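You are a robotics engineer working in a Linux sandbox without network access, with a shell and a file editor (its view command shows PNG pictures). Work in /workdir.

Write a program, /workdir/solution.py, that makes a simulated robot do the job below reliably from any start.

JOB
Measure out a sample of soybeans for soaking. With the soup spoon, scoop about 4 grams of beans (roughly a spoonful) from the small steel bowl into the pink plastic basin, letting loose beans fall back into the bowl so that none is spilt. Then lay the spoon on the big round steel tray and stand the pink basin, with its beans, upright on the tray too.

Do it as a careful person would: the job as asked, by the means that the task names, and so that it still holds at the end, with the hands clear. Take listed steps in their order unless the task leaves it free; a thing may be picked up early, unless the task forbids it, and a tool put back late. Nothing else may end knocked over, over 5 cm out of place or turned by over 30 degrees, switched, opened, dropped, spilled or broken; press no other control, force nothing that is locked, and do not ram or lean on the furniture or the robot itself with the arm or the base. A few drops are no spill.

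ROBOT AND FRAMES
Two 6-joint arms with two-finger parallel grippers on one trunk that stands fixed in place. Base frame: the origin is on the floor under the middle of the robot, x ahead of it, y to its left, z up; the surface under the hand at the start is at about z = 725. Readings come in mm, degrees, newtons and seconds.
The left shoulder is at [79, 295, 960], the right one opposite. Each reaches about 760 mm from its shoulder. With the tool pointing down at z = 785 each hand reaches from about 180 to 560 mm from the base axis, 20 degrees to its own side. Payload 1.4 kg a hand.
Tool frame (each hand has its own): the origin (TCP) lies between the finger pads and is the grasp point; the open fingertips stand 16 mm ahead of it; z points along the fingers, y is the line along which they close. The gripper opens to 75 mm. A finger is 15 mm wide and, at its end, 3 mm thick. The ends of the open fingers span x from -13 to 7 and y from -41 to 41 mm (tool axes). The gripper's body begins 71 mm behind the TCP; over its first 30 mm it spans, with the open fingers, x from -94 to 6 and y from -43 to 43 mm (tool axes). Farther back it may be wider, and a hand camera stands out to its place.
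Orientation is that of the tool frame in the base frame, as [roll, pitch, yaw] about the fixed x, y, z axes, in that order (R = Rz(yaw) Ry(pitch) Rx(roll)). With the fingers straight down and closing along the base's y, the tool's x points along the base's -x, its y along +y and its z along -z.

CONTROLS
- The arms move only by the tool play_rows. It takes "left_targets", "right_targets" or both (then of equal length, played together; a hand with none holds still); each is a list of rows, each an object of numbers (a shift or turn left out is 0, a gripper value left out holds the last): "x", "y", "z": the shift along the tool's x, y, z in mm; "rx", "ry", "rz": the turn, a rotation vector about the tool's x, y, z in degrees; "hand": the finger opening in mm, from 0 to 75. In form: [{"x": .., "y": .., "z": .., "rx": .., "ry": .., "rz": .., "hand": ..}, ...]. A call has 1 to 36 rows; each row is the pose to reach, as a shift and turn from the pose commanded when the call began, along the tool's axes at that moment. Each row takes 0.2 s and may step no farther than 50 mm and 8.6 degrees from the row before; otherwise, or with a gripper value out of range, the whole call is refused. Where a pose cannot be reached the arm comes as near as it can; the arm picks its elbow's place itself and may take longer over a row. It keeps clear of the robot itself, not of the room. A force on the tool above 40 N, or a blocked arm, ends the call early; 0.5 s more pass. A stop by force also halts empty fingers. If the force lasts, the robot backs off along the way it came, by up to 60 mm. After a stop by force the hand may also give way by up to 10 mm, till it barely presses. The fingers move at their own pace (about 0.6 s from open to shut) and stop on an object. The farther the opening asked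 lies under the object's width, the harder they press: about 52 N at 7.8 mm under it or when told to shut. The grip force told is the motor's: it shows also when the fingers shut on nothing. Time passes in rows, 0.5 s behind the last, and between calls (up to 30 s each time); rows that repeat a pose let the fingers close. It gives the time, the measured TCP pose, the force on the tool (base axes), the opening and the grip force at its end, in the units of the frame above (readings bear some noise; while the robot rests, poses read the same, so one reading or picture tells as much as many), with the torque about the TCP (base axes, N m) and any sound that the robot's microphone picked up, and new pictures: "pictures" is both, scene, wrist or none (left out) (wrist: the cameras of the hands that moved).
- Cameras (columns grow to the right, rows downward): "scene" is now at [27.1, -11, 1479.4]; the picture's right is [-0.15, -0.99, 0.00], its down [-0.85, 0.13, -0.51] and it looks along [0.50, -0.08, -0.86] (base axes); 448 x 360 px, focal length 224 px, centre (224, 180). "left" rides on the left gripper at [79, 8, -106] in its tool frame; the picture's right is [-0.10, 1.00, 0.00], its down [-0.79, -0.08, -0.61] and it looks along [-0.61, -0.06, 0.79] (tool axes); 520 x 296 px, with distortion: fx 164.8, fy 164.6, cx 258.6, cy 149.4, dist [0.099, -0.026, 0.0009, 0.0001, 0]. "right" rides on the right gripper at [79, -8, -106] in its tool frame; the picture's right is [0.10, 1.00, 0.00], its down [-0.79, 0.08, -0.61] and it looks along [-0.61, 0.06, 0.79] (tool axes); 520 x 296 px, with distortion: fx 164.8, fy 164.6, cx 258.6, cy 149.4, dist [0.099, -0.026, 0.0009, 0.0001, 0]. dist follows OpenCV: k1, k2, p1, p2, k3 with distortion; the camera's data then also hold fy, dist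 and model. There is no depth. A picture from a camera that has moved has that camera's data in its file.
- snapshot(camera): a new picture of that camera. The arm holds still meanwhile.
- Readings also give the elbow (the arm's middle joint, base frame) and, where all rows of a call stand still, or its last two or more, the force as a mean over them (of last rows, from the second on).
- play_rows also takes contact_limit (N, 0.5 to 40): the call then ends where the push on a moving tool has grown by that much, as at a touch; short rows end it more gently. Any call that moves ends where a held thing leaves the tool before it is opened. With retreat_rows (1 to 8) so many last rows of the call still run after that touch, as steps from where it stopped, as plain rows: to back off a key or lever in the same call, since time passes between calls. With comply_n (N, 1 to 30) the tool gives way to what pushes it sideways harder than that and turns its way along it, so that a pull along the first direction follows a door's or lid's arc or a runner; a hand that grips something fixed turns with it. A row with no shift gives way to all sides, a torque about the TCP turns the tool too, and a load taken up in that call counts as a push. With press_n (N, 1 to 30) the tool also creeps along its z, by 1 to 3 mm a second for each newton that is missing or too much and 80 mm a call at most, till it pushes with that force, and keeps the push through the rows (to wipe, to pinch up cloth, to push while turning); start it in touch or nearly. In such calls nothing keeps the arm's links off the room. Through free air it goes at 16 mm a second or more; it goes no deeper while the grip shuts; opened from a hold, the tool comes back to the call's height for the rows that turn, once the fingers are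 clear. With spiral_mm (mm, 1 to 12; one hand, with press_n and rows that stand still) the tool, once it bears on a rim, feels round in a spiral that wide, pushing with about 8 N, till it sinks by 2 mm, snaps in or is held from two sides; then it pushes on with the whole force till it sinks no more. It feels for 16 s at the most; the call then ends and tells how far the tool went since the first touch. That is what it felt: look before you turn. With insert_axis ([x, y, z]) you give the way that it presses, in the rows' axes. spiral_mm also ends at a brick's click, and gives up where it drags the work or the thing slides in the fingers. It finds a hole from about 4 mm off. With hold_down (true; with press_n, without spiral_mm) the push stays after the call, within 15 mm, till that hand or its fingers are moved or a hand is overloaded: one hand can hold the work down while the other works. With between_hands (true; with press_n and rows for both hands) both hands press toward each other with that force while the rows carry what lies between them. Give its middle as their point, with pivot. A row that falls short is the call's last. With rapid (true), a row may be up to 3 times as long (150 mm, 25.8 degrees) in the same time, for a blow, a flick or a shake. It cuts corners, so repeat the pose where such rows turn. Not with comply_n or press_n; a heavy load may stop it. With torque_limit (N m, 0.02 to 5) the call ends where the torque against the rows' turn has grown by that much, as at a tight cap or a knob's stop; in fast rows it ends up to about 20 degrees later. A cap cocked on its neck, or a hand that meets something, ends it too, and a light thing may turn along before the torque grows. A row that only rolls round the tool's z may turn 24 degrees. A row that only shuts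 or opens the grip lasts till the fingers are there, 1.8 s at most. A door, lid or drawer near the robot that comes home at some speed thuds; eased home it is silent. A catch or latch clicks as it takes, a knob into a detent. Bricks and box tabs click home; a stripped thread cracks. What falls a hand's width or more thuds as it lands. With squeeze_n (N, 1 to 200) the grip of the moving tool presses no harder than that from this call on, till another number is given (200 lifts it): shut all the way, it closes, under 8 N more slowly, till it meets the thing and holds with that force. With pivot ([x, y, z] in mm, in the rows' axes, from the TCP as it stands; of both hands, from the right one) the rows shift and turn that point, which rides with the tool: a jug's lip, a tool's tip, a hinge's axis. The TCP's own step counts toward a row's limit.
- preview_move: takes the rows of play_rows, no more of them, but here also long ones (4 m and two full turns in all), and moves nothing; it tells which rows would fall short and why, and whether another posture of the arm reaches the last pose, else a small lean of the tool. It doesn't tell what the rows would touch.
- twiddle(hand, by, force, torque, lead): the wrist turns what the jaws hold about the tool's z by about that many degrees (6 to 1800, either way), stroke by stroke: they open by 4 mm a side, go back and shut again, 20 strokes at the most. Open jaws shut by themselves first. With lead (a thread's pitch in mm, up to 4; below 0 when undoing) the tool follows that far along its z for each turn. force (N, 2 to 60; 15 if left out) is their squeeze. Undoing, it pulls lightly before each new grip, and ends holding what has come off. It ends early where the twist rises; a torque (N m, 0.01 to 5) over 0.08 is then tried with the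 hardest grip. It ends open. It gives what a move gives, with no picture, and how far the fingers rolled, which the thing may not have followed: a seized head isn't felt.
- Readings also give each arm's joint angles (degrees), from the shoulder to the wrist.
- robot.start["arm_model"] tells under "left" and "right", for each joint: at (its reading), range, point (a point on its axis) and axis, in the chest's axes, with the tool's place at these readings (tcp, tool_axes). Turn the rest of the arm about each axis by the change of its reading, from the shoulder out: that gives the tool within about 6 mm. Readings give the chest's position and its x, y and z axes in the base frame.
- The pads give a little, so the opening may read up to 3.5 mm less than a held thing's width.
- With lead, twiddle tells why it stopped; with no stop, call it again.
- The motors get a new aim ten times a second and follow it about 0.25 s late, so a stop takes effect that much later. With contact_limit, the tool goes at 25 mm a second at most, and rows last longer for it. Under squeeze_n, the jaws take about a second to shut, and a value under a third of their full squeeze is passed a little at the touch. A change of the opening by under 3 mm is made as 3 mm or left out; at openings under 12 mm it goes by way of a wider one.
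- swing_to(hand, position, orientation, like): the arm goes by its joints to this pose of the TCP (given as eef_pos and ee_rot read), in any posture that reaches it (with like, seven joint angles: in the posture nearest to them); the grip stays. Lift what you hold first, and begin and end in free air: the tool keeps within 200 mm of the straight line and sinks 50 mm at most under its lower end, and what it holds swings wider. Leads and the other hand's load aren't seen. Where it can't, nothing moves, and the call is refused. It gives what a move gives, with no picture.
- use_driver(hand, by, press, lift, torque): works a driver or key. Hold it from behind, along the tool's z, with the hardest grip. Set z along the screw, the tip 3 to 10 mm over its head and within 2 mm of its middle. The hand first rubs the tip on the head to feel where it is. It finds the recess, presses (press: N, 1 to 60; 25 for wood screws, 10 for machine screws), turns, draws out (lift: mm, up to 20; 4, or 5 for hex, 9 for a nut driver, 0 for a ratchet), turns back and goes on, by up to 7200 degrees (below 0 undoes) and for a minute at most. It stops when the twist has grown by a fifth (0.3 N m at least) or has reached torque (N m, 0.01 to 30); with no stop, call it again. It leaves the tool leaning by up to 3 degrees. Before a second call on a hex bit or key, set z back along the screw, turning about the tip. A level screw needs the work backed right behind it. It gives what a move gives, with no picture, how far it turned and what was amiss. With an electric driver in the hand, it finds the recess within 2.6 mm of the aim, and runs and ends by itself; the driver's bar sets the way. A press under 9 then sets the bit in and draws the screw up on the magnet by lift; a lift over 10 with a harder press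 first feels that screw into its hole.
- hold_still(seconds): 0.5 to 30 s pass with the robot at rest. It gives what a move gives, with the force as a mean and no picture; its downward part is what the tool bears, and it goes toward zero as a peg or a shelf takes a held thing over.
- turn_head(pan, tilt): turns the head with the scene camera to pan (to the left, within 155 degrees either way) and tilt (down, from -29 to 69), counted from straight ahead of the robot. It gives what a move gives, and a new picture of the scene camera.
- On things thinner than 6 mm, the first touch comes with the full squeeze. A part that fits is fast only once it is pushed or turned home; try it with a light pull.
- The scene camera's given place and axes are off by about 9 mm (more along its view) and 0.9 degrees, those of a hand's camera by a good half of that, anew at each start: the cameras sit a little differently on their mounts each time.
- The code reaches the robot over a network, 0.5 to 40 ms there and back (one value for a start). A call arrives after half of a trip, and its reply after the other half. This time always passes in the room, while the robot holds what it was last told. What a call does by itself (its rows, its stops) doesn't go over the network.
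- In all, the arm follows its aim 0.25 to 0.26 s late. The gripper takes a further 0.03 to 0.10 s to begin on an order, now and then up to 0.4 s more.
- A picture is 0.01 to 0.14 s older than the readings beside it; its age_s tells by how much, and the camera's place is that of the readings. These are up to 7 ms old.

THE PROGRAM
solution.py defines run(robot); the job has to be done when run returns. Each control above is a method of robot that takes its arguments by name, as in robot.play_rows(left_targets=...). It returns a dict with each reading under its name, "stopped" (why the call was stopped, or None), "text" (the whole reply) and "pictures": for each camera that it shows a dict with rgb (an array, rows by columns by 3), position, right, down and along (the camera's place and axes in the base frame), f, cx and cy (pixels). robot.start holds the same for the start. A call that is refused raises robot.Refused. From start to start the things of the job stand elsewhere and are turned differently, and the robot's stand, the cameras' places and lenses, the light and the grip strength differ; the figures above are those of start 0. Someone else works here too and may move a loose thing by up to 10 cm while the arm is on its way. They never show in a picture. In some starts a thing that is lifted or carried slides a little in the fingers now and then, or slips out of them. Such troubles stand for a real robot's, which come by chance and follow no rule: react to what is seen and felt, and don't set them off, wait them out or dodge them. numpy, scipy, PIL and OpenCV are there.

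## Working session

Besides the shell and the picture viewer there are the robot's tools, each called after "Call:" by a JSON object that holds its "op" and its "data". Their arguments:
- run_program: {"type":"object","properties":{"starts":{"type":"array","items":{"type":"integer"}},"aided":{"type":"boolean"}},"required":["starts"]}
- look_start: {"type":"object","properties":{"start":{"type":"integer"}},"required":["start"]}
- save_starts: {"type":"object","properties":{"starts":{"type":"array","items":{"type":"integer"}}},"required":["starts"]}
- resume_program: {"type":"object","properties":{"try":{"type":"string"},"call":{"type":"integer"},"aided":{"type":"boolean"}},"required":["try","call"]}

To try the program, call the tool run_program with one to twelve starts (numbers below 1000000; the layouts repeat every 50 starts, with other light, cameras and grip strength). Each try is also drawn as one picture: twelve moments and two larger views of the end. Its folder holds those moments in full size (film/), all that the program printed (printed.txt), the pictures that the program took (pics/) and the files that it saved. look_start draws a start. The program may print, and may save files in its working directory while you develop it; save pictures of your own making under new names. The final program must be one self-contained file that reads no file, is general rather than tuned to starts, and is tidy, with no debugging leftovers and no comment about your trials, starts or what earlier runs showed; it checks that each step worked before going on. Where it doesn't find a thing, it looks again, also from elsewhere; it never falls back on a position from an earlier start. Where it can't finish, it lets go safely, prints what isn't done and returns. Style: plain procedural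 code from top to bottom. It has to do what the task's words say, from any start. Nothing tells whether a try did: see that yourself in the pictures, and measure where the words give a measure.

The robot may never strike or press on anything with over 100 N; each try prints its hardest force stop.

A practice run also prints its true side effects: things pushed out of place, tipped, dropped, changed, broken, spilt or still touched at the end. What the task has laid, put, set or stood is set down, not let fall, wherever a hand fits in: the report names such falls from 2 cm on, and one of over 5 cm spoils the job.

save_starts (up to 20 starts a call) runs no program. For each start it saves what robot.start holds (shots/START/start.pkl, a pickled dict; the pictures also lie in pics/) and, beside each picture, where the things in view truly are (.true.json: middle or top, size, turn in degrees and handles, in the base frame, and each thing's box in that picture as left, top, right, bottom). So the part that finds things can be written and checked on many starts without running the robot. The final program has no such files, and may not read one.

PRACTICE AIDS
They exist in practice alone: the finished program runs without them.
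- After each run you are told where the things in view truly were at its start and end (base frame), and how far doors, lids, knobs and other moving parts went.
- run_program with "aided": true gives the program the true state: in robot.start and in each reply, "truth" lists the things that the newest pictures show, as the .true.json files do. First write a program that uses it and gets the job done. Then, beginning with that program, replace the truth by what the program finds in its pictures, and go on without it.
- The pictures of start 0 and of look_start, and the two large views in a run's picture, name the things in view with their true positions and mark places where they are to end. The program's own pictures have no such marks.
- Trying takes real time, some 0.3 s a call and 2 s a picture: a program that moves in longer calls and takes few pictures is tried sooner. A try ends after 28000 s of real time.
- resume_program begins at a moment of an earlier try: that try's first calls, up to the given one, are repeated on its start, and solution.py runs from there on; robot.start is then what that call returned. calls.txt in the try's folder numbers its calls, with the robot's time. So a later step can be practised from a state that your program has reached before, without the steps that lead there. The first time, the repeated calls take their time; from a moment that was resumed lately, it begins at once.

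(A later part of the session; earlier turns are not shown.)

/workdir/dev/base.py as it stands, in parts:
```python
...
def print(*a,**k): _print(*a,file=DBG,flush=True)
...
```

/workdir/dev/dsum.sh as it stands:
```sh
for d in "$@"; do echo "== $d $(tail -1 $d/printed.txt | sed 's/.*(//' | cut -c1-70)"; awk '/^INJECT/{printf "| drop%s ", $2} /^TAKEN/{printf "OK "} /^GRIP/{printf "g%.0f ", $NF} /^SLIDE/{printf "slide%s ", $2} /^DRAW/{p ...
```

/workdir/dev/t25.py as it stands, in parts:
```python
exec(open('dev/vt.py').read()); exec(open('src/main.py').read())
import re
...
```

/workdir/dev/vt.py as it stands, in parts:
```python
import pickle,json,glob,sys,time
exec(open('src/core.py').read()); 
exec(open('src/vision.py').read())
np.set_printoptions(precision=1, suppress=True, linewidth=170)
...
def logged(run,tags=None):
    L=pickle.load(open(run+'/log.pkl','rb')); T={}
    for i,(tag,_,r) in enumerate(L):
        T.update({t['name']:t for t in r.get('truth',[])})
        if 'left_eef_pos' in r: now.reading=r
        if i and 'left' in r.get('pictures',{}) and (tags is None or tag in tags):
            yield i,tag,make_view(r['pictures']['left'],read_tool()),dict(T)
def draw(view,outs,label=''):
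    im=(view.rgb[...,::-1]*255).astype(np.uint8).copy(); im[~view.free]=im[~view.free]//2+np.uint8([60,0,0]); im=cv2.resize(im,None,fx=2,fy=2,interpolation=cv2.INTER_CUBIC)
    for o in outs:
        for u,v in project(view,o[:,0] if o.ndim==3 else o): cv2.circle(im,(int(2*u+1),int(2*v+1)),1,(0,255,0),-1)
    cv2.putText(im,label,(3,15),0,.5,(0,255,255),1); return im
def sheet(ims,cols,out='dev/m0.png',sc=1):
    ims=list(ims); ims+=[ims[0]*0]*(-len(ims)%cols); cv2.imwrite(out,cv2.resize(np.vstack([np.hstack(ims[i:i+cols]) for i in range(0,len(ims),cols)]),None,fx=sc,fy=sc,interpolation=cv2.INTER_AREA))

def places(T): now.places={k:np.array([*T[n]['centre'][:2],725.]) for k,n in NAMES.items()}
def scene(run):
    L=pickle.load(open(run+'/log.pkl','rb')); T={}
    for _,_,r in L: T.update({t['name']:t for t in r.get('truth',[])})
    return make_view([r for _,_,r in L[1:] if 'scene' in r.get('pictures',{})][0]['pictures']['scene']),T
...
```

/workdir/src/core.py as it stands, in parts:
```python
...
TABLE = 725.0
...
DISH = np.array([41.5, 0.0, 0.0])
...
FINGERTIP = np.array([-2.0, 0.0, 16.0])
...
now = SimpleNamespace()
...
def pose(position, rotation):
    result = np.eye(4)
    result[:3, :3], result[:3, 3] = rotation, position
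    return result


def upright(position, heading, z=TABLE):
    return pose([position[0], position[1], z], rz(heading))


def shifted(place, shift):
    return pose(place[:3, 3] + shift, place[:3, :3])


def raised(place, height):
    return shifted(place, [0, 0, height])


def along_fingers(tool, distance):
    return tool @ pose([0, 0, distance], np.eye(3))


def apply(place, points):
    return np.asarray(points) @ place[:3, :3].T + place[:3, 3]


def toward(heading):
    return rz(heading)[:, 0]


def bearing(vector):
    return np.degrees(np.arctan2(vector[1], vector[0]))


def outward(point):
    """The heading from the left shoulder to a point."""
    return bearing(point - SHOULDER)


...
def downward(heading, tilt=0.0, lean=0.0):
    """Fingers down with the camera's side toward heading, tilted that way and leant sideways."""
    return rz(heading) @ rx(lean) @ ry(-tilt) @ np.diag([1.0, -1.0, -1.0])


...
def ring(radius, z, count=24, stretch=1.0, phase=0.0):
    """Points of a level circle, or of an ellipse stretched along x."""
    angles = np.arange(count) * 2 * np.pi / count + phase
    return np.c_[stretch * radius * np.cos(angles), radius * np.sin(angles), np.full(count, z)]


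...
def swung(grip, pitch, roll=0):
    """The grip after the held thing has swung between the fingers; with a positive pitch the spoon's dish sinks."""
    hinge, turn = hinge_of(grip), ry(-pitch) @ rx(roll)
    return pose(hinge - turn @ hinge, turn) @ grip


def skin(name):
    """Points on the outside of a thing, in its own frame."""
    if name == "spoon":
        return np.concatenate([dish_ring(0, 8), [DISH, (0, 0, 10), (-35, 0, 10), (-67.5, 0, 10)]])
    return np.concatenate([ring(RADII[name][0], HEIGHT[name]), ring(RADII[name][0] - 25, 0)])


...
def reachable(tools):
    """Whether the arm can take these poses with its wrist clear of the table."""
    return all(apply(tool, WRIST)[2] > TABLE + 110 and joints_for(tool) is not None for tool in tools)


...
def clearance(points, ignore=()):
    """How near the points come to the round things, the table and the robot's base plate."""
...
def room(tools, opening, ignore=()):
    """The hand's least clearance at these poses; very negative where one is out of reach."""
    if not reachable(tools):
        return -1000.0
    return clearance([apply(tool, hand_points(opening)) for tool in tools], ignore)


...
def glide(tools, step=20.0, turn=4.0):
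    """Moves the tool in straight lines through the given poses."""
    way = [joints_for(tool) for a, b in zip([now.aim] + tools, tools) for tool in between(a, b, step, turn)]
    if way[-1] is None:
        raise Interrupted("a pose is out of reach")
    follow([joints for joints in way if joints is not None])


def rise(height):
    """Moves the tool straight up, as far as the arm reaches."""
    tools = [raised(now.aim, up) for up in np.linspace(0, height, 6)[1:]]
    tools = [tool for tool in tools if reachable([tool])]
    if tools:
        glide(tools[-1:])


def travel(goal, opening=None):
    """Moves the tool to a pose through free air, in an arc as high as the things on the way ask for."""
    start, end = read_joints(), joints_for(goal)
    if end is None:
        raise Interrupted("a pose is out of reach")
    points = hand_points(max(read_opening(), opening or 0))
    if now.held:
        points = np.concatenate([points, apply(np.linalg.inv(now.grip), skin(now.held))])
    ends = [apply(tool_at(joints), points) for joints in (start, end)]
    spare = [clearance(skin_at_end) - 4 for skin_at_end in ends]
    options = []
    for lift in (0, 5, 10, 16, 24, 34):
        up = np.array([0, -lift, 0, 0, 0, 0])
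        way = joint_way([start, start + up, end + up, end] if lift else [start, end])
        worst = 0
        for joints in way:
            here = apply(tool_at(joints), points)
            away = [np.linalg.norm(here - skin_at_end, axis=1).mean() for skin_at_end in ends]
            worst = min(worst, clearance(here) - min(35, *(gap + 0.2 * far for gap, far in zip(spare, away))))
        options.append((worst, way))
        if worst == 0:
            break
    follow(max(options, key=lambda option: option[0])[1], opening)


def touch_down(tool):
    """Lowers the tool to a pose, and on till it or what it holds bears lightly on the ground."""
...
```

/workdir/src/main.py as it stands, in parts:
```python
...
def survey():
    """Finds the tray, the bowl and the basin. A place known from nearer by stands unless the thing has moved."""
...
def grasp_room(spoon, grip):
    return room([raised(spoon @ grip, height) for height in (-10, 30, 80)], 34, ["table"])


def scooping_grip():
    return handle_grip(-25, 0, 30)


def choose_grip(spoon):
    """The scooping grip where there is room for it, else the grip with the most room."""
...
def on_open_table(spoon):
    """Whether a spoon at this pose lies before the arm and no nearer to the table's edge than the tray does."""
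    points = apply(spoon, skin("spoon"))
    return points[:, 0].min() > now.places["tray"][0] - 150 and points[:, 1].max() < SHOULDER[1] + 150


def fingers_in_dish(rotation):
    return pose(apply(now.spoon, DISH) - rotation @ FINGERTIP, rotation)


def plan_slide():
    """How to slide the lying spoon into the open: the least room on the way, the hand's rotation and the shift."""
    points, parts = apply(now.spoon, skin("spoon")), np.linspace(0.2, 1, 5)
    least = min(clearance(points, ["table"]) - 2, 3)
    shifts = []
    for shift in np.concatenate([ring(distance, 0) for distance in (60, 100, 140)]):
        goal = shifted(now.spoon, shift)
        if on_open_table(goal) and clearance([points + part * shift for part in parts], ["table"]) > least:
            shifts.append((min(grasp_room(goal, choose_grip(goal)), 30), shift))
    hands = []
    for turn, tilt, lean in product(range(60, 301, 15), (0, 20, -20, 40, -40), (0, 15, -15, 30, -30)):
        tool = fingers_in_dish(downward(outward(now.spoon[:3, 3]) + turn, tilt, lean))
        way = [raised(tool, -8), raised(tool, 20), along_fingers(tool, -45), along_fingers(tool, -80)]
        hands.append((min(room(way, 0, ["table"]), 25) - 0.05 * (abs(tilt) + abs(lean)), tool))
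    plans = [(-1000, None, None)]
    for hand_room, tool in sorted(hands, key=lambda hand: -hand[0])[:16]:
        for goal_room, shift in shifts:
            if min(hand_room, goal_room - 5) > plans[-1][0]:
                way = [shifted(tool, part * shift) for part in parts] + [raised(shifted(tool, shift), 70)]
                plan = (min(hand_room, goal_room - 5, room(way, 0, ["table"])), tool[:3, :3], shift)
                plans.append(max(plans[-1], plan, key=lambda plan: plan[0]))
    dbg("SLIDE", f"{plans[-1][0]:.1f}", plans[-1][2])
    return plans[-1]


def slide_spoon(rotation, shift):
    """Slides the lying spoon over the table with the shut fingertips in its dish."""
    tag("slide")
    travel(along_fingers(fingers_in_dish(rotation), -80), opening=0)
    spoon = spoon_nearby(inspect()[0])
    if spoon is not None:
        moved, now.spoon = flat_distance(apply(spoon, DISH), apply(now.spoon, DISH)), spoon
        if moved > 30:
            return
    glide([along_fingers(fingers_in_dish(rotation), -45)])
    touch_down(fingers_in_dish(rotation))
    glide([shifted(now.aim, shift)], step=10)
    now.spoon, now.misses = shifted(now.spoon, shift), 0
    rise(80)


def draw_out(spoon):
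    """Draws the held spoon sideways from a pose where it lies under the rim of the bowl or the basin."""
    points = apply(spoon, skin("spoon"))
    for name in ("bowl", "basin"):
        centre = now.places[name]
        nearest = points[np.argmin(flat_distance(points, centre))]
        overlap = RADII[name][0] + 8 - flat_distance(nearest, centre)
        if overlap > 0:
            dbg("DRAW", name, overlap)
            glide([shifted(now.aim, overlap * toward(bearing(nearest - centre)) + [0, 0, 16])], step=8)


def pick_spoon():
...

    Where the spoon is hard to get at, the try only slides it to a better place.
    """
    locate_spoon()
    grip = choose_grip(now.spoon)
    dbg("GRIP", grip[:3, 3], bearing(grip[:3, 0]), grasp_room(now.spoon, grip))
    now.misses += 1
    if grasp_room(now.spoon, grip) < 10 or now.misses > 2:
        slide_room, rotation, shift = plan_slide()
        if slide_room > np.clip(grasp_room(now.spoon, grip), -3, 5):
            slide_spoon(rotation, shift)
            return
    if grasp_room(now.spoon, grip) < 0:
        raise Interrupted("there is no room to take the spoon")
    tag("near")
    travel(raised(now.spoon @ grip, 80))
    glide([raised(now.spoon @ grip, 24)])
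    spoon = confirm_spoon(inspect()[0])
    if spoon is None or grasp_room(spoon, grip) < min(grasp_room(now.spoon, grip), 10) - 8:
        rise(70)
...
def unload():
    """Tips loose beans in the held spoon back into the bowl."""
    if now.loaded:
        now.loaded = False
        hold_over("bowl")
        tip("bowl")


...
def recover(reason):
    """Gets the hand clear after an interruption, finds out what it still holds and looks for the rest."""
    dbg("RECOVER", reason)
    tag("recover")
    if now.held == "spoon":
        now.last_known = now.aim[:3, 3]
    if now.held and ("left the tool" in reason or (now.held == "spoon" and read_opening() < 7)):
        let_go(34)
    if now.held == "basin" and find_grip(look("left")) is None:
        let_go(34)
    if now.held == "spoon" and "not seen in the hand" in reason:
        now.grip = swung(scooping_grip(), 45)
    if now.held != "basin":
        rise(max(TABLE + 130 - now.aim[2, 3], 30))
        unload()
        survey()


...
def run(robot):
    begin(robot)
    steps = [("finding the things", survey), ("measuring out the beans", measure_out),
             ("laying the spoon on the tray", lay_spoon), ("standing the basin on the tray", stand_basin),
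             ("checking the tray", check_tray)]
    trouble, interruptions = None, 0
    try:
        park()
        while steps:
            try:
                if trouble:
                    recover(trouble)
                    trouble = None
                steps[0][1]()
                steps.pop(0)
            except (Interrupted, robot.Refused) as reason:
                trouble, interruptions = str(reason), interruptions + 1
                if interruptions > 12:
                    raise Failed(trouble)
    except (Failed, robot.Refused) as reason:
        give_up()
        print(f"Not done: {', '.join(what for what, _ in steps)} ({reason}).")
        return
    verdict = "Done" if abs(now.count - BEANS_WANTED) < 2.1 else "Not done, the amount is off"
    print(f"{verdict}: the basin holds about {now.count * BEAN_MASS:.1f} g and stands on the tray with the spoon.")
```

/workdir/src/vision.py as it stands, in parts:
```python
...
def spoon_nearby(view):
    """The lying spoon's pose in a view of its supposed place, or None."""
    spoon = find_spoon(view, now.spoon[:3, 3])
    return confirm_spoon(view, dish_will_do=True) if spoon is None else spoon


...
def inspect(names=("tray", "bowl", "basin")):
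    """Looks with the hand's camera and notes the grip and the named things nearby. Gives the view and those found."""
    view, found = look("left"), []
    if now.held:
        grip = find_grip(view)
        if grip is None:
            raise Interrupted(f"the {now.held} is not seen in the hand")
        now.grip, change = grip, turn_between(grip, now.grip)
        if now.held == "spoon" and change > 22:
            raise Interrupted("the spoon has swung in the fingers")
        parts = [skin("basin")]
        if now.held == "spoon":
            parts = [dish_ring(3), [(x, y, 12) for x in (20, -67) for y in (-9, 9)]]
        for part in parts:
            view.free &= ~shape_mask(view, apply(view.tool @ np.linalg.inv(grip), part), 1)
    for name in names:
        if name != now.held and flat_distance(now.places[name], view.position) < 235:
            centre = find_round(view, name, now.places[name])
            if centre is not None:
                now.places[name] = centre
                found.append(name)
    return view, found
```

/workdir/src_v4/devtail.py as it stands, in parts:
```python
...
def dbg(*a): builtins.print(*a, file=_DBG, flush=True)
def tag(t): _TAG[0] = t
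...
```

```bash
cd /workdir; tail -32 runs/035_start335/dbg.txt | cut -c1-200; python3 - <<'EOF'
import pickle
L=pickle.load(open('runs/035_start335/log.pkl','rb'))
for i in range(len(L)-12,len(L)):
    for t in L[i][2].get('truth',[]):
        if t['name']=='soup spoon': print(i,L[i][0],t['centre'],t['tilt'],t['foot_top_z'],L[i][2].get('left_grip_width'))
EOF
```

```text
[356] play_rows grasp t=510.3 p=[483.9, 359.9, 746.3] F=[-4.6, 1.3, 1.6] w=33.6
   want [489.3 358.9 749.9] off [-5.4  1.  -3.6]
[357] play_rows grasp t=511.4 p=[490.1, 357.0, 742.5] F=[-7.0, 3.0, 3.3] w=33.6
   want [489.3 358.9 742.9] off [ 0.8 -1.9 -0.4]
[358] play_rows grasp t=512.3 p=[490.9, 358.6, 741.8] F=[-5.5, -0.2, 4.4] w=33.9
   want [489.3 358.9 735.9] off [ 1.6 -0.3  5.9]
[359] play_rows grasp t=513.7 p=[491.4, 358.8, 741.4] F=[-3.4, 0.4, 4.1] w=10.8
[360] play_rows grasp t=515.2 p=[487.1, 358.2, 824.1] F=[3.4, -0.4, -3.4] w=10.8
   want [489.3 358.9 825.9] off [-2.2 -0.7 -1.8]
[361] snapshot lifted t=None p=None F=None w=None
   grip [ 2.  -3.3 -1.4] [-0.   2.7 -0. ] 0.77 0.87
   round basin [667.1 288.5 698.4] 0.55 0.87 1.00
TAKEN 5
[362] play_rows lay t=516.7 p=[478.2, 347.1, 821.2] F=[4.5, -0.3, -1.4] w=10.8
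   want [479.8 349.4 825.2] off [-1.6 -2.3 -4. ]
[363] play_rows lay t=518.4 p=[476.2, 348.9, 762.7] F=[-1.0, 0.7, 2.1] w=10.8
   want [479.8 349.4 765.2] off [-3.6 -0.5 -2.5]
[364] play_rows lay t=519.8 p=[478.3, 349.0, 749.4] F=[-3.8, 1.3, 2.0] w=10.8
   want [479.8 349.4 751.2] off [-1.5 -0.4 -1.8]
[365] play_rows lay t=520.7 p=[478.5, 347.9, 742.1] F=[-3.8, 1.2, 3.0] w=10.8
   want [479.8 349.4 744.2] off [-1.3 -1.5 -2.1]
[366] play_rows lay t=521.6 p=[479.9, 349.0, 740.5] F=[-3.5, -0.6, 3.9] w=10.8
   want [479.8 349.4 737.2] off [ 0.1 -0.4  3.3]
[367] play_rows lay t=522.7 p=[483.4, 350.7, 741.2] F=[-5.9, 1.9, 7.7] w=10.8
   want [479.8 349.4 730.2] off [ 3.6  1.3 11. ]
[368] play_rows lay t=523.4 p=[483.1, 350.8, 741.4] F=[1.4, -0.7, 4.0] w=10.8
   want [479.8 349.4 735.2] off [3.3 1.4 6.2]
[369] play_rows lay t=524.8 p=[480.0, 350.1, 737.8] F=[-0.3, -0.2, 2.8] w=30.0
[370] play_rows lay t=526.1 p=[479.6, 349.0, 813.8] F=[-0.1, 0.1, -3.5] w=30.0
   want [479.8 349.4 815.2] off [-0.2 -0.4 -1.4]
[371] play_rows lay t=527.3 p=[479.0, 349.5, 875.3] F=[0.6, -0.2, -2.7] w=30.0
   want [479.8 349.4 875.2] off [-0.8  0.1  0.1]
360 grasp [487.0, 381.0, 813.0] 0 [807.0, 820.0] 10.8
361 lifted [487.0, 381.0, 813.0] 0 [807.0, 820.0] None
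362 lay [485.0, 370.0, 815.0] 3 [805.0, 826.0] 10.8
363 lay [483.0, 370.0, 757.0] 4 [747.0, 768.0] 10.8
364 lay [485.0, 370.0, 744.0] 4 [734.0, 755.0] 10.8
365 lay [486.0, 370.0, 737.0] 4 [727.0, 748.0] 10.8
366 lay [487.0, 370.0, 736.0] 4 [725.0, 747.0] 10.8
367 lay [491.0, 372.0, 738.0] 5 [725.0, 750.0] 10.8
368 lay [490.0, 372.0, 738.0] 5 [725.0, 751.0] 10.8
369 lay [491.0, 372.0, 731.0] 0 [725.0, 738.0] 30.0
370 lay [491.0, 372.0, 731.0] 0 [725.0, 738.0] 30.0
371 lay [491.0, 372.0, 731.0] 0 [725.0, 738.0] 30.0
```

```bash
cd /workdir; grep -h "^INJECT" runs/035_start335/dbg.txt runs/035_start345/dbg.txt runs/035_start331/dbg.txt runs/035_start341/dbg.txt runs/035_start344/dbg.txt| tr '\n' ';'; echo; cat > dev/t45.py <<'EOF'
import pickle,sys,re
for run in sys.argv[1:]:
    L=pickle.load(open(run+'/log.pkl','rb')); last=0
    for l in open(run+'/dbg.txt'):
        m=re.match(r'\[(\d+)\]',l)
        if m: last=int(m.group(1))
        if l.startswith('RECOVER') and ('swung' in l or 'in the hand' in l):
            print(run,l.strip())
            for i in range(last-3,min(last+7,len(L))):
                r=L[i][2]
                for t in r.get('truth',[]):
                    if t['name']=='soup spoon' and 'time_s' in r: print('   ',i,L[i][0],r['time_s'],r['left_eef_pos'],t['centre'],t['tilt'],r.get('left_grip_width'),(r['stopped'] or '')[:70])
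EOF
python3 dev/t45.py runs/035_start335 runs/035_start344 | cut -c1-190
```

```text
INJECT 1 31 [563.  311.  878.4];INJECT 2 2 [556.5 288.6 814.8];INJECT 3 33 [566.8 317.4 814.3];INJECT 4 38 [574.1 316.9 901.5];INJECT 5 14 [488.4 345.8 804.4];INJECT 1 13 [332.5 376.2 826.9];INJECT 2 12 [443.5 278.1 822.4];INJECT 3 22 [478.  183.7 838.3];INJECT 4 32 [487.  284.1 895.4];INJECT 1 15 [498.5 217.1 836.7];INJECT 2 12 [478.3 271.6 820.6];INJECT 3 19 [506.  208.4 859.2];INJECT 4 11 [414.2 269.5 856.9];INJECT 5 8 [489.9 282.3 832.2];INJECT 1 16 [500.7 154.9 874.5];INJECT 2 17 [499.4 164.6 869.8];INJECT 3 10 [437.8 201.5 845.5];INJECT 4 23 [478.9 167.7 835.5];INJECT 5 5 [438.7 250.7 851.3];INJECT 1 9 [419.7 200.1 845.9];INJECT 2 16 [455.8 127.3 864.8];INJECT 3 7 [416.  299.1 820.8];INJECT 4 13 [507.2  67.2 823.8];INJECT 5 21 [413.9 250.1 838.6];
runs/035_start335 RECOVER the spoon has swung in the fingers
    123 grasp 175.4 [508.8, 299.7, 738.6] [513.0, 316.0, 731.0] 0 33.9 
    124 grasp 176.8 [508.3, 299.9, 738.2] [515.0, 316.0, 732.0] 1 10.8 
    125 grasp 178.3 [507.0, 299.5, 816.8] [513.0, 315.0, 799.0] 23 12.3 
    127 recover 179.7 [506.5, 299.1, 853.4] [511.0, 304.0, 817.0] 46 9.6 
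    128 survey 184.5 [250.0, 480.0, 958.7] [249.0, 496.0, 911.0] 70 9.6 
    130 lay 187.4 [340.3, 407.5, 821.7] [335.0, 402.0, 775.0] 46 9.6 
    131 lay 189.2 [343.9, 398.9, 784.7] [338.0, 380.0, 754.0] 23 9.6 
    132 lay 190.5 [344.3, 396.3, 781.1] [339.0, 376.0, 751.0] 21 9.6 
runs/035_start335 RECOVER the spoon has swung in the fingers
    298 grasp 427.2 [536.5, 362.5, 737.4] [542.0, 378.0, 731.0] 0 33.9 
    299 grasp 428.6 [539.4, 362.0, 737.2] [545.0, 377.0, 731.0] 0 10.8 
    300 grasp 430.1 [535.5, 360.8, 817.3] [539.0, 367.0, 778.0] 46 9.0 
    302 recover 431.4 [535.7, 360.3, 853.1] [539.0, 368.0, 814.0] 45 9.0 
    303 survey 436.1 [249.4, 479.2, 959.5] [250.0, 496.0, 908.0] 69 9.0 
    305 lay 438.9 [339.0, 402.9, 823.0] [334.0, 398.0, 773.0] 45 9.0 
    306 lay 441.2 [342.5, 400.8, 766.7] [363.0, 385.0, 731.0] 0 0.0 stopped in row 7 (left hand): the held thing left the tool; the comman
    307 recover 442.6 [342.1, 400.1, 766.1] [363.0, 385.0, 731.0] 0 33.9 
runs/035_start344 RECOVER the spoon has swung in the fingers
    64 grasp 84.5 [390.5, 236.9, 745.4] [389.0, 217.0, 731.0] 0 33.4 
    65 grasp 85.8 [397.2, 236.3, 744.8] [395.0, 216.0, 732.0] 0 11.0 
    66 grasp 87.3 [392.9, 236.3, 825.4] [391.0, 223.0, 784.0] 55 12.2 
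    68 recover 88.8 [392.8, 238.1, 853.9] [391.0, 224.0, 810.0] 59 11.0 
    69 survey 91.1 [250.8, 482.1, 960.6] [251.0, 484.0, 916.0] 78 11.0 
    71 lay 93.3 [337.0, 423.4, 824.9] [325.0, 415.0, 782.0] 56 11.0 
    72 lay 95.0 [325.3, 413.2, 794.1] [305.0, 395.0, 763.0] 33 11.0 
    73 lay 96.3 [327.0, 414.7, 775.9] [305.0, 394.0, 752.0] 20 11.0 
runs/035_start344 RECOVER the spoon has swung in the fingers
    85 grasp 116.2 [325.9, 411.4, 746.5] [310.0, 398.0, 731.0] 0 33.8 
    86 grasp 117.5 [329.7, 408.1, 745.6] [315.0, 391.0, 732.0] 1 11.0 
    87 grasp 119.3 [329.6, 412.8, 824.5] [320.0, 404.0, 779.0] 53 10.6 
    89 recover 120.7 [328.3, 412.1, 853.8] [318.0, 403.0, 808.0] 53 10.6 
    90 survey 122.2 [251.2, 479.6, 956.9] [252.0, 483.0, 911.0] 73 10.6 
    92 lay 124.5 [343.3, 428.0, 821.8] [331.0, 419.0, 777.0] 50 10.6 
    93 lay 126.2 [331.4, 418.5, 793.9] [312.0, 401.0, 761.0] 31 10.6 
    94 lay 127.5 [327.8, 416.2, 785.9] [306.0, 397.0, 756.0] 25 11.0 
runs/035_start344 RECOVER the spoon has swung in the fingers
    154 grasp 231.5 [403.2, 282.4, 746.0] [393.0, 263.0, 731.0] 0 33.8 
    155 grasp 232.8 [409.4, 280.2, 745.3] [401.0, 258.0, 732.0] 1 11.0 
    156 grasp 234.3 [402.3, 283.6, 824.5] [396.0, 271.0, 776.0] 51 10.6 
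    158 recover 235.7 [401.4, 283.3, 853.9] [394.0, 271.0, 805.0] 51 10.3 
    159 survey 237.8 [247.7, 480.8, 958.0] [250.0, 486.0, 908.0] 73 10.3 
    161 lay 239.9 [337.8, 426.0, 824.8] [327.0, 417.0, 776.0] 50 10.3 
    162 lay 241.6 [330.6, 418.1, 786.1] [310.0, 399.0, 755.0] 24 10.3 
    163 lay 242.9 [328.0, 416.2, 781.5] [307.0, 395.0, 753.0] 21 10.3 
```

```bash
cd /workdir; python3 - <<'EOF'
p='src/core.py'; s=open(p).read()
old=s[s.index("def rise(height):"):s.index("def travel(")]
s=s.replace(old,'''def move_by(shift, step=20.0):
    """Moves the tool straight by a shift, as far as the arm reaches."""
    tools = [shifted(now.aim, part) for part in np.linspace(np.zeros(3), shift, 6)[1:]]
    tools = [tool for tool in tools if reachable([tool])]
    if tools:
        glide(tools[-1:], step)


def rise(height):
    move_by([0, 0, height])


''')
open(p,'w').write(s)
p='src/main.py'; s=open(p).read()
old=s[s.index("def fingers_in_dish"):s.index("def draw_out")]
s=s.replace(old,'''def plan_slide():
    """How to slide the lying spoon into the open with the shut fingertips, in its dish or else on its handle.

    Gives the least room on the way, the tool's pose in the spoon's frame and the shift.
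    """
    points, parts = apply(now.spoon, skin("spoon")), np.linspace(0.2, 1, 5)
    least = min(clearance(points, ["table"]) - 2, 3)
    goals = []
    for shift in np.concatenate([ring(distance, 0) for distance in (60, 100, 140)]):
        goal = shifted(now.spoon, shift)
        if on_open_table(goal) and clearance([points + part * shift for part in parts], ["table"]) > least:
            goals.append((grasp_room(goal, choose_grip(goal)) - 5, shift))
    hands = []
    for turn, tilt, lean in product(range(60, 301, 15), (0, 20, -20, 40, -40), (0, 15, -15, 30, -30)):
        rotation = downward(outward(now.spoon[:3, 3]) + turn, tilt, lean)
        for point, enough in ((DISH, 25), ([-50, 0, 8], 15)):
            tool = pose(apply(now.spoon, point) - rotation @ FINGERTIP, rotation)
            way = [raised(tool, -8), raised(tool, 20), along_fingers(tool, -45), along_fingers(tool, -80)]
            hands.append((min(room(way, 0, ["table"]), enough) - 0.05 * (abs(tilt) + abs(lean)), tool))
    best_room, best = -1000, (None, None)
    for hand_room, tool in sorted(hands, key=lambda hand: -hand[0])[:30]:
        for goal_room, shift in goals:
            if min(hand_room, goal_room) > best_room:
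                way = [shifted(tool, part * shift) for part in parts] + [raised(shifted(tool, shift), 70)]
                least = min(hand_room, goal_room, room(way, 0, ["table"]))
                if least > best_room:
                    best_room, best = least, (np.linalg.inv(now.spoon) @ tool, shift)
    dbg("SLIDE", f"{best_room:.1f}", best[1], None if best[0] is None else apply(best[0], FINGERTIP))
    return best_room, *best


def slide_spoon(touch, shift):
    """Sets the shut fingertips on the lying spoon and slides it over the table."""
    tag("slide")
    tool = now.spoon @ touch
    travel(along_fingers(tool, -80), opening=0)
    spoon = spoon_nearby(inspect()[0])
    if spoon is not None:
        offset = apply(spoon @ touch, FINGERTIP) - apply(tool, FINGERTIP)
        now.spoon, tool = spoon, shifted(tool, offset)
        if np.linalg.norm(offset) > 30 or not reachable([tool]):
            return
    glide([along_fingers(tool, -45)])
    touch_down(tool)
    move_by(shift, step=10)
    now.spoon, now.misses = shifted(now.spoon, shift), 0
    rise(80)


''')
s=s.replace('''            glide([shifted(now.aim, overlap * toward(bearing(nearest - centre)) + [0, 0, 16])], step=8)
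''','''            move_by(overlap * toward(bearing(nearest - centre)) + [0, 0, 16], step=8)
''')
s=s.replace('''        slide_room, rotation, shift = plan_slide()
        if slide_room > np.clip(grasp_room(now.spoon, grip), -3, 5):
            slide_spoon(rotation, shift)
''','''        slide_room, touch, shift = plan_slide()
        if slide_room > np.clip(grasp_room(now.spoon, grip), -3, 5):
            slide_spoon(touch, shift)
''')
s=s.replace('''    if now.held == "spoon" and "not seen in the hand" in reason:
        now.grip = swung(scooping_grip(), 45)
    if now.held != "basin":
        rise(max(TABLE + 130 - now.aim[2, 3], 30))
        unload()
        survey()
''','''    if now.held == "spoon" and "not seen in the fingers" in reason:
        now.grip = swung(scooping_grip(), 45)
    if now.held != "basin":
        rise(max(TABLE + 130 - now.aim[2, 3], 30))
        unload()
        if not (now.held and "in the fingers" in reason):
            survey()
''')
s=s.replace("if interruptions > 12:","if interruptions > 20:")
open(p,'w').write(s)
p='src/vision.py'; s=open(p).read()
s=s.replace("is not seen in the hand","is not seen in the fingers")
open(p,'w').write(s)
EOF
cat > dev/t43.py <<'EOF'
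exec(open('dev/vt.py').read()); exec(open('src/main.py').read())
now.held=None
cases=[(run,None) for run in sorted(glob.glob('runs/034_*'))]+[('runs/035_start345',(525,175,120)),('runs/035_start341',(507,162,146))]
for run,c in cases:
    v,T=scene(run); places(T); s=T['soup spoon']; now.spoon=upright(s['centre'],s['yaw']-90) if c is None else upright(c,c[2])
    t0=time.time(); r,touch,sh=plan_slide()
    print(run[-3:],f'grasp {grasp_room(now.spoon,choose_grip(now.spoon)):.0f} slide {r:.1f}',sh,None if touch is None else (apply(touch,FINGERTIP),touch[:3,2]*10),f'{time.time()-t0:.1f}s')
EOF
python3 -W ignore dev/t43.py
```

```text
331 grasp 0 slide 23.5 [-58.   15.5   0. ] (array([41.5,  0. ,  0. ]), array([-0.5, -5. , -8.7])) 0.3s
335 grasp -9 slide 25.0 [-60.   0.   0.] (array([41.5, -0. ,  0. ]), array([  0.,   0., -10.])) 0.3s
336 grasp 82 slide 24.2 [-15.5 -58.    0. ] (array([41.5, -0. , -0. ]), array([ 2.3, -1.3, -9.7])) 0.2s
337 grasp -7 slide 25.0 [-60.   0.   0.] (array([41.5, -0. ,  0. ]), array([  0.,   0., -10.])) 0.3s
339 grasp -20 slide 24.9 [-100.    0.    0.] (array([41.5,  0. ,  0. ]), array([  0.,   0., -10.])) 0.3s
340 grasp -20 slide 7.6 [-70.  121.2   0. ] (array([41.5, -0. ,  0. ]), array([ 0.3, -5. , -8.7])) 0.2s
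341 grasp 21 slide 25.0 [-15.5  58.    0. ] (array([41.5, -0. ,  0. ]), array([  0.,   0., -10.])) 0.4s
343 grasp -7 slide 23.5 [-52.  30.   0.] (array([41.5,  0. ,  0. ]), array([-3.3, -3.8, -8.7])) 0.3s
344 grasp 3 slide 25.0 [-52.  30.   0.] (array([41.5,  0. ,  0. ]), array([  0.,   0., -10.])) 0.3s
345 grasp -12 slide 24.0 [-42.4  42.4   0. ] (array([41.5,  0. , -0. ]), array([-3.2, -1.2, -9.4])) 0.3s
345 grasp -5 slide 14.0 [ 15.5 -58.    0. ] (array([-50.,   0.,   8.]), array([-2.4, -2.4, -9.4])) 0.3s
341 grasp 6 slide 21.5 [ 42.4 -42.4   0. ] (array([41.5,  0. ,  0. ]), array([ 0.2, -5. , -8.7])) 0.3s
```

```bash
cd /workdir; python3 - <<'EOF'
p='src/main.py'; s=open(p).read()
s=s.replace('''                least = min(hand_room, goal_room, room(way, 0, ["table"]))
                if least > best_room:
''','''                # Fingers that point the way they go may stub on the ground.
                pushing = max(tool[:3, 2] @ toward(bearing(shift)), 0)
                least = min(hand_room, goal_room, room(way, 0, ["table"])) - 20 * pushing
                if least > best_room:
''')
open(p,'w').write(s)
EOF
python3 -W ignore dev/t43.py | cut -c1-70; sh dev/build.sh dev/drop.py
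```

```text
331 grasp 0 slide 23.5 [-58.   15.5   0. ] (array([41.5,  0. ,  0. ]),
335 grasp -9 slide 25.0 [-60.   0.   0.] (array([41.5, -0. ,  0. ]), a
336 grasp 82 slide 24.2 [ 15.5 -58.    0. ] (array([41.5, -0. , -0. ])
337 grasp -7 slide 25.0 [-60.   0.   0.] (array([41.5, -0. ,  0. ]), a
339 grasp -20 slide 24.9 [-100.    0.    0.] (array([41.5,  0. ,  0. ]
340 grasp -20 slide 7.6 [-70.  121.2   0. ] (array([41.5, -0. ,  0. ])
341 grasp 21 slide 25.0 [-15.5  58.    0. ] (array([41.5, -0. ,  0. ])
343 grasp -7 slide 23.5 [-52.  30.   0.] (array([41.5,  0. ,  0. ]), a
344 grasp 3 slide 25.0 [-52.  30.   0.] (array([41.5,  0. ,  0. ]), ar
345 grasp -12 slide 24.0 [-42.4  42.4   0. ] (array([41.5,  0. , -0. ]
345 grasp -5 slide 14.0 [-121.2   70.     0. ] (array([-50.,   0.,   8
341 grasp 6 slide 21.5 [ 42.4 -42.4   0. ] (array([41.5,  0. ,  0. ]),
```

Call:
{"op": "run_program", "data": {"starts": [345,341,344,305,312,326], "aided": true}}

```text
start 345: the program ran to its end; ended at 451 s after 293 calls; force stops 1, the hardest at 40 N; side effects: none; picture: runs/036_start345/film.png
truly, at the start (base frame, mm): soup spoon middle [308.0, 322.0, 731.0], turned 80.0 degrees; steel bowl middle [420.0, 50.0, 755.0], turned 90.0 degrees; plastic basin middle [561.0, 248.0, 751.0], turned 50.0 degrees; round tray middle [360.0, -178.0, 735.0], turned 90.0 degrees
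truly, at the end (base frame, mm): soup spoon middle [425.0, 374.0, 731.0], turned 165.0 degrees; steel bowl middle [420.0, 50.0, 755.0], turned 90.0 degrees; plastic basin middle [585.0, 252.0, 751.0], turned 52.0 degrees; round tray middle [360.0, -178.0, 735.0], turned 90.0 degrees; tea cup middle [401.0, -619.0, 781.0], turned 90.0 degrees; tea cup middle [408.0, -695.0, 781.0], turned 90.0 degrees; tea tray middle [515.0, -550.0, 742.0], turned 87.0 degrees; tea cup middle [472.0, -698.0, 781.0], turned 90.0 degrees; teapot lid middle [568.0, -666.0, 888.0], turned -120.0 degrees; teapot middle [569.0, -663.0, 818.0], turned -120.0 degrees
Not done: measuring out the beans, laying the spoon on the tray, standing the basin on the tray, checking the tray (end of the drop test).

start 341: the program ran to its end; ended at 300 s after 215 calls; force stops 0; side effects: none; picture: runs/036_start341/film.png
truly, at the start (base frame, mm): soup spoon middle [267.0, 366.0, 731.0], turned 44.0 degrees; steel bowl middle [420.0, 50.0, 755.0], turned 90.0 degrees; plastic basin middle [529.0, 267.0, 751.0], turned 10.0 degrees; round tray middle [360.0, -178.0, 735.0], turned 90.0 degrees
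truly, at the end (base frame, mm): soup spoon middle [370.0, 229.0, 731.0], turned 16.0 degrees; steel bowl middle [398.0, 42.0, 755.0], turned 113.0 degrees; plastic basin middle [528.0, 266.0, 751.0], turned 9.0 degrees; round tray middle [360.0, -178.0, 735.0], turned 90.0 degrees; tea cup middle [401.0, -619.0, 781.0], turned 90.0 degrees; tea cup middle [408.0, -695.0, 781.0], turned 90.0 degrees; tea tray middle [515.0, -550.0, 742.0], turned 87.0 degrees; tea cup middle [472.0, -698.0, 781.0], turned 90.0 degrees; teapot lid middle [568.0, -666.0, 888.0], turned -120.0 degrees; teapot middle [569.0, -663.0, 818.0], turned -120.0 degrees
Not done: measuring out the beans, laying the spoon on the tray, standing the basin on the tray, checking the tray (end of the drop test).

start 344: the program ran to its end; ended at 442 s after 315 calls; force stops 0; side effects: none; picture: runs/036_start344/film.png
truly, at the start (base frame, mm): soup spoon middle [376.0, 235.0, 731.0], turned -25.0 degrees; steel bowl middle [363.0, 29.0, 755.0], turned 91.0 degrees; plastic basin middle [538.0, 168.0, 751.0], turned -77.0 degrees; round tray middle [410.0, -228.0, 735.0], turned 90.0 degrees
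truly, at the end (base frame, mm): soup spoon middle [393.0, 279.0, 731.0], turned 152.0 degrees; steel bowl middle [363.0, 29.0, 755.0], turned 91.0 degrees; plastic basin middle [538.0, 168.0, 751.0], turned -77.0 degrees; round tray middle [410.0, -228.0, 735.0], turned 90.0 degrees; tea cup middle [451.0, -669.0, 781.0], turned 90.0 degrees; tea cup middle [458.0, -745.0, 781.0], turned 90.0 degrees; tea tray middle [565.0, -600.0, 742.0], turned 87.0 degrees
Not done: measuring out the beans, laying the spoon on the tray, standing the basin on the tray, checking the tray (end of the drop test).

start 305: the program ran to its end; ended at 421 s after 151 calls; force stops 0; side effects: none; picture: runs/036_start305/film.png
truly, at the start (base frame, mm): soup spoon middle [239.0, 140.0, 731.0], turned 37.0 degrees; steel bowl middle [420.0, 100.0, 755.0], turned 90.0 degrees; plastic basin middle [485.0, 246.0, 751.0], turned -91.0 degrees; round tray middle [360.0, -128.0, 735.0], turned 90.0 degrees
truly, at the end (base frame, mm): steel bowl middle [420.0, 100.0, 755.0], turned 90.0 degrees; plastic basin middle [486.0, 247.0, 751.0], turned -90.0 degrees; round tray middle [360.0, -128.0, 735.0], turned 90.0 degrees; tea cup middle [402.0, -569.0, 781.0], turned 90.0 degrees; tea tray middle [515.0, -500.0, 742.0], turned 87.0 degrees; tea cup middle [408.0, -645.0, 781.0], turned 90.0 degrees; tea cup middle [473.0, -648.0, 781.0], turned 90.0 degrees; teapot lid middle [568.0, -616.0, 888.0], turned -120.0 degrees; teapot middle [570.0, -613.0, 818.0], turned -120.0 degrees
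Not done: measuring out the beans, laying the spoon on the tray, standing the basin on the tray, checking the tray (there is no room to take the spoon).

start 312: the program ran to its end; ended at 359 s after 259 calls; force stops 0; side effects: none; picture: runs/036_start312/film.png
truly, at the start (base frame, mm): soup spoon middle [255.0, 290.0, 731.0], turned 118.0 degrees; steel bowl middle [470.0, 100.0, 755.0], turned 90.0 degrees; plastic basin middle [504.0, 378.0, 751.0], turned 64.0 degrees; round tray middle [410.0, -128.0, 735.0], turned 90.0 degrees
truly, at the end (base frame, mm): soup spoon middle [341.0, 379.0, 731.0], turned -179.0 degrees; steel bowl middle [470.0, 100.0, 755.0], turned 90.0 degrees; plastic basin middle [504.0, 378.0, 751.0], turned 64.0 degrees; round tray middle [410.0, -128.0, 735.0], turned 90.0 degrees; tea cup middle [452.0, -569.0, 781.0], turned 90.0 degrees; tea cup middle [458.0, -645.0, 781.0], turned 90.0 degrees; tea cup middle [523.0, -648.0, 781.0], turned 90.0 degrees; tea tray middle [565.0, -500.0, 742.0], turned 87.0 degrees; teapot lid middle [618.0, -616.0, 888.0], turned -120.0 degrees
Not done: measuring out the beans, laying the spoon on the tray, standing the basin on the tray, checking the tray (end of the drop test).

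start 326: the program ran to its end; ended at 486 s after 320 calls; force stops 0; side effects: none; picture: runs/036_start326/film.png
truly, at the start (base frame, mm): soup spoon middle [362.0, 348.0, 731.0], turned -39.0 degrees; steel bowl middle [408.0, 130.0, 755.0], turned -17.0 degrees; plastic basin middle [583.0, 210.0, 751.0], turned -1.0 degrees; round tray middle [460.0, -178.0, 735.0], turned 90.0 degrees
truly, at the end (base frame, mm): soup spoon middle [399.0, 332.0, 731.0], turned 18.0 degrees; steel bowl middle [408.0, 130.0, 755.0], turned -17.0 degrees; plastic basin middle [583.0, 210.0, 751.0], turned -1.0 degrees; round tray middle [460.0, -178.0, 735.0], turned 90.0 degrees; tea cup middle [502.0, -619.0, 781.0], turned 90.0 degrees; tea cup middle [508.0, -695.0, 781.0], turned 90.0 degrees
Not done: measuring out the beans, laying the spoon on the tray, standing the basin on the tray, checking the tray (end of the drop test).
```

```bash
cd /workdir; sh dev/dsum.sh runs/036_* | sed 's/stopped in row . (left hand): //g; s/there is no room to take the spoon/noroom/g' | cut -c1-520; cat > dev/t46.py <<'EOF'
# when did the bowl or the basin move
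import pickle,sys,numpy as np
for run in sys.argv[1:]:
    L=pickle.load(open(run+'/log.pkl','rb')); last={}
    for i,(tag,_,r) in enumerate(L):
        for t in r.get('truth',[]):
            n=t['name']
            if n in('steel bowl','plastic basin','round tray'):
                c=np.array(t['centre'])
                if n in last and np.linalg.norm(c-last[n][0])>4 and tag not in('carry','stand','pinch','stood','basin lifted'): print(run[-4:],last[n][1],i,tag,n,c-last[n][0])
                last[n]=(c,i)
EOF
python3 dev/t46.py runs/036_* | head -30; grep -B9 "passed its limit" runs/036_start345/dbg.txt | cut -c1-170 | head -12; grep "^LANDED" runs/036_start305/dbg.txt | tail -1 | cut -c1-250
```

```text
== runs/036_start305 noroom).
g20 relay g59 OK | drop1 g-1000 slide-1000.0 <noroom> g-1000 slide-1000.0 <noroom> g-1000 slide-1000.0 <noroom> g-1000 slide-1000.0 <noroom> g-1000 slide-1000.0 <noroom> g-1000 slide-1000.0 <noroom> g-1000 slide-1000.0 <noroom> g-1000 slide-1000.0 <noroom> g-1000 slide-1000.0 <noroom> g-1000 slide-1000.0 <noroom> g-1000 slide-1000.0 <noroom> g-1000 slide-1000.0 <there is no room to take th
== runs/036_start312 end of the drop test).
g23 relay g49 OK | drop1 g-7 slide24.2 g15 relay g38 OK | drop2 g-3 slide23.5 g14 relay g36 OK | drop3 g-9 slide22.7 g10 slide25.0 g33 relay g54 <the spoon has swung in the fingers> relay g55 OK | drop4 g20 draw OK | drop5 g-8 slide17.6 g17 OK 
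== runs/036_start326 end of the drop test).
g132 OK | drop1 g17 draw relay g53 OK | drop2 g-20 slide25.0 g5 slide25.0 g47 relay g90 OK | drop3 g-23 slide21.5 g26 relay g125 <the spoon is not seen in the fingers> relay g124 OK | drop4 g36 relay g114 OK | drop5 g39 g40 relay g121 <the held thing left the tool; > g126 OK 
== runs/036_start341 end of the drop test).
g48 relay g67 OK | drop1 g78 OK | drop2 g85 OK | drop3 g19 draw OK | drop4 g8 slide15.0 g27 draw OK | drop5 g-16 slide13.5 g-21 slide11.8 g-15 slide15.0 g14 draw relay g55 OK 
== runs/036_start344 end of the drop test).
g51 OK | drop1 g-7 slide23.5 g22 <the held thing left the tool; > g18 relay g53 OK | drop2 g13 relay g25 <the held thing left the tool; > g45 OK | drop3 g-10 slide25.0 g20 <the held thing left the tool; > g4 slide25.0 g30 <the held thing left the tool; > g12 draw relay g43 OK | drop4 g14 relay g33 OK | drop5 g28 OK 
== runs/036_start345 end of the drop test).
g34 relay g53 <the held thing left the tool; > g48 OK | drop1 g-11 slide23.5 g20 draw <the held thing left the tool; > g36 OK | drop2 g12 g25 <the held thing left the tool; > g22 OK | drop3 g15 g5 slide15.0 <the force on the tool passed i> g2 slide15.0 g14 draw relay g36 OK | drop4 g16 draw OK | drop5 g-25 slide23.5 g9 slide25.0 g25 draw relay g30 OK 
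t341 159 160 slide steel bowl [-22.  -8.   0.]
t345 111 112 near plastic basin [-6. -3. 25.]
t345 113 114 near plastic basin [ 30.   8. -25.]
   want [422.  278.2 794. ] off [-3.   0.7 -0.7]
[160] play_rows slide t=239.0 p=[418.4, 279.3, 767.5] F=[-3.1, 0.7, 2.5] w=0.0
   want [422.  278.2 769. ] off [-3.6  1.1 -1.5]
[161] play_rows slide t=240.3 p=[420.9, 278.6, 753.8] F=[-0.8, -0.2, 1.5] w=0.0
   want [422.  278.2 755. ] off [-1.1  0.4 -1.2]
[162] play_rows slide t=241.2 p=[421.7, 279.2, 750.4] F=[-3.5, -0.2, 5.6] w=0.0
   want [422.  278.2 748. ] off [-0.3  1.   2.4]
[163] play_rows slide t=242.2 p=[421.9, 278.3, 749.6] F=[-2.1, 0.4, 9.4] w=0.0
   want [422.  278.2 741. ] off [-0.1  0.1  8.6]
[164] play_rows slide t=243.7 p=[404.4, 293.1, 747.9] F=[2.7, -0.5, -0.6] w=0.0 STOP stopped in row 5 (left hand): the force on the tool passed its limit at 40 N (the rea
   TEXT ['stops so far: 1, the hardest at 40 N', 'stopped in row 5 (left hand): the force on the tool passed its limit at 40 N (the readings are from after the stop); the
RECOVER stopped in row 5 (left hand): the force on the tool passed its limit at 40 N (the readings are from after the stop); the commanded pose is now the measured one
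LANDED 1 {'name': 'soup spoon', 'centre': [438.0, 171.0, 731.0], 'size': [40.0, 135.0, 13.0], 'yaw': -88.0, 'tilt': 0, 'foot_top_z': [725.0, 738.0]} {'basin': [-44.0, -60.0, 4.0], 'bowl': [21.0, 85.0, 11.0]}
```

```bash
cd /workdir; sed -n '/^\[108\]/,/^\[116\]/p' runs/036_start345/dbg.txt | cut -c1-170; cat > dev/t47.py <<'EOF'
exec(open('dev/vt.py').read())
ims=[]
for i,tag,v,T in logged('runs/036_start345'):
    if 108<=i<=116:
        b=T['plastic basin']; s=T['soup spoon']; print(i,b['centre'],b['tilt'],s['centre'],s['yaw']-90)
        ims.append(draw(v,[],f'{i} {tag}'))
sheet(ims,3,sc=0.55)
EOF
python3 -W ignore dev/t47.py
```

```text
[108] snapshot survey t=None p=None F=None w=None
   spoon [477.  267.3 725.   85.7] 0.44
[109] play_rows hover t=160.3 p=[474.4, 229.9, 869.7] F=[-8.9, 2.7, -0.4] w=33.8
   want [474.2 230.6 865.3] off [ 0.2 -0.7  4.4]
[110] snapshot hover t=None p=None F=None w=None
   round bowl [488.1 133.3 717.9] 0.00 0.18 0.33
   round basin [579.9 240.3 732.4] 0.79 0.66 0.96
   spoon [482.5 257.5 726.1  57.3] 0.46
GRIP [-30.    0.   18.5] 0.0 11.736453879417638
[111] play_rows near t=168.2 p=[465.0, 231.9, 821.8] F=[5.6, -2.4, -1.8] w=33.8
   want [466.3 232.3 823.5] off [-1.3 -0.4 -1.7]
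[112] play_rows near t=169.4 p=[464.8, 233.0, 765.1] F=[-0.6, 0.6, 2.4] w=33.8
   want [466.3 232.3 767.5] off [-1.5  0.7 -2.4]
[113] snapshot near t=None p=None F=None w=None
   round basin [562.2 252.5 754.5] 0.15 0.40 0.28
   confirm [485.3 274.1 727.6  47.6] 0.28 0.74
[114] play_rows near t=171.8 p=[465.9, 232.0, 837.9] F=[-0.7, 0.5, -2.9] w=33.8
   want [466.3 232.3 837.5] off [-0.4 -0.3  0.4]
[115] play_rows hover t=172.5 p=[451.3, 207.0, 859.9] F=[1.5, 0.6, -2.3] w=33.8
   want [452.5 210.8 858.4] off [-1.2 -3.8  1.5]
[116] snapshot hover t=None p=None F=None w=None
110 [561.0, 248.0, 751.0] 0 [461.0, 266.0, 731.0] 55.0
113 [555.0, 245.0, 776.0] 46 [461.0, 266.0, 731.0] 55.0
116 [585.0, 253.0, 751.0] 0 [461.0, 266.0, 731.0] 55.0
```

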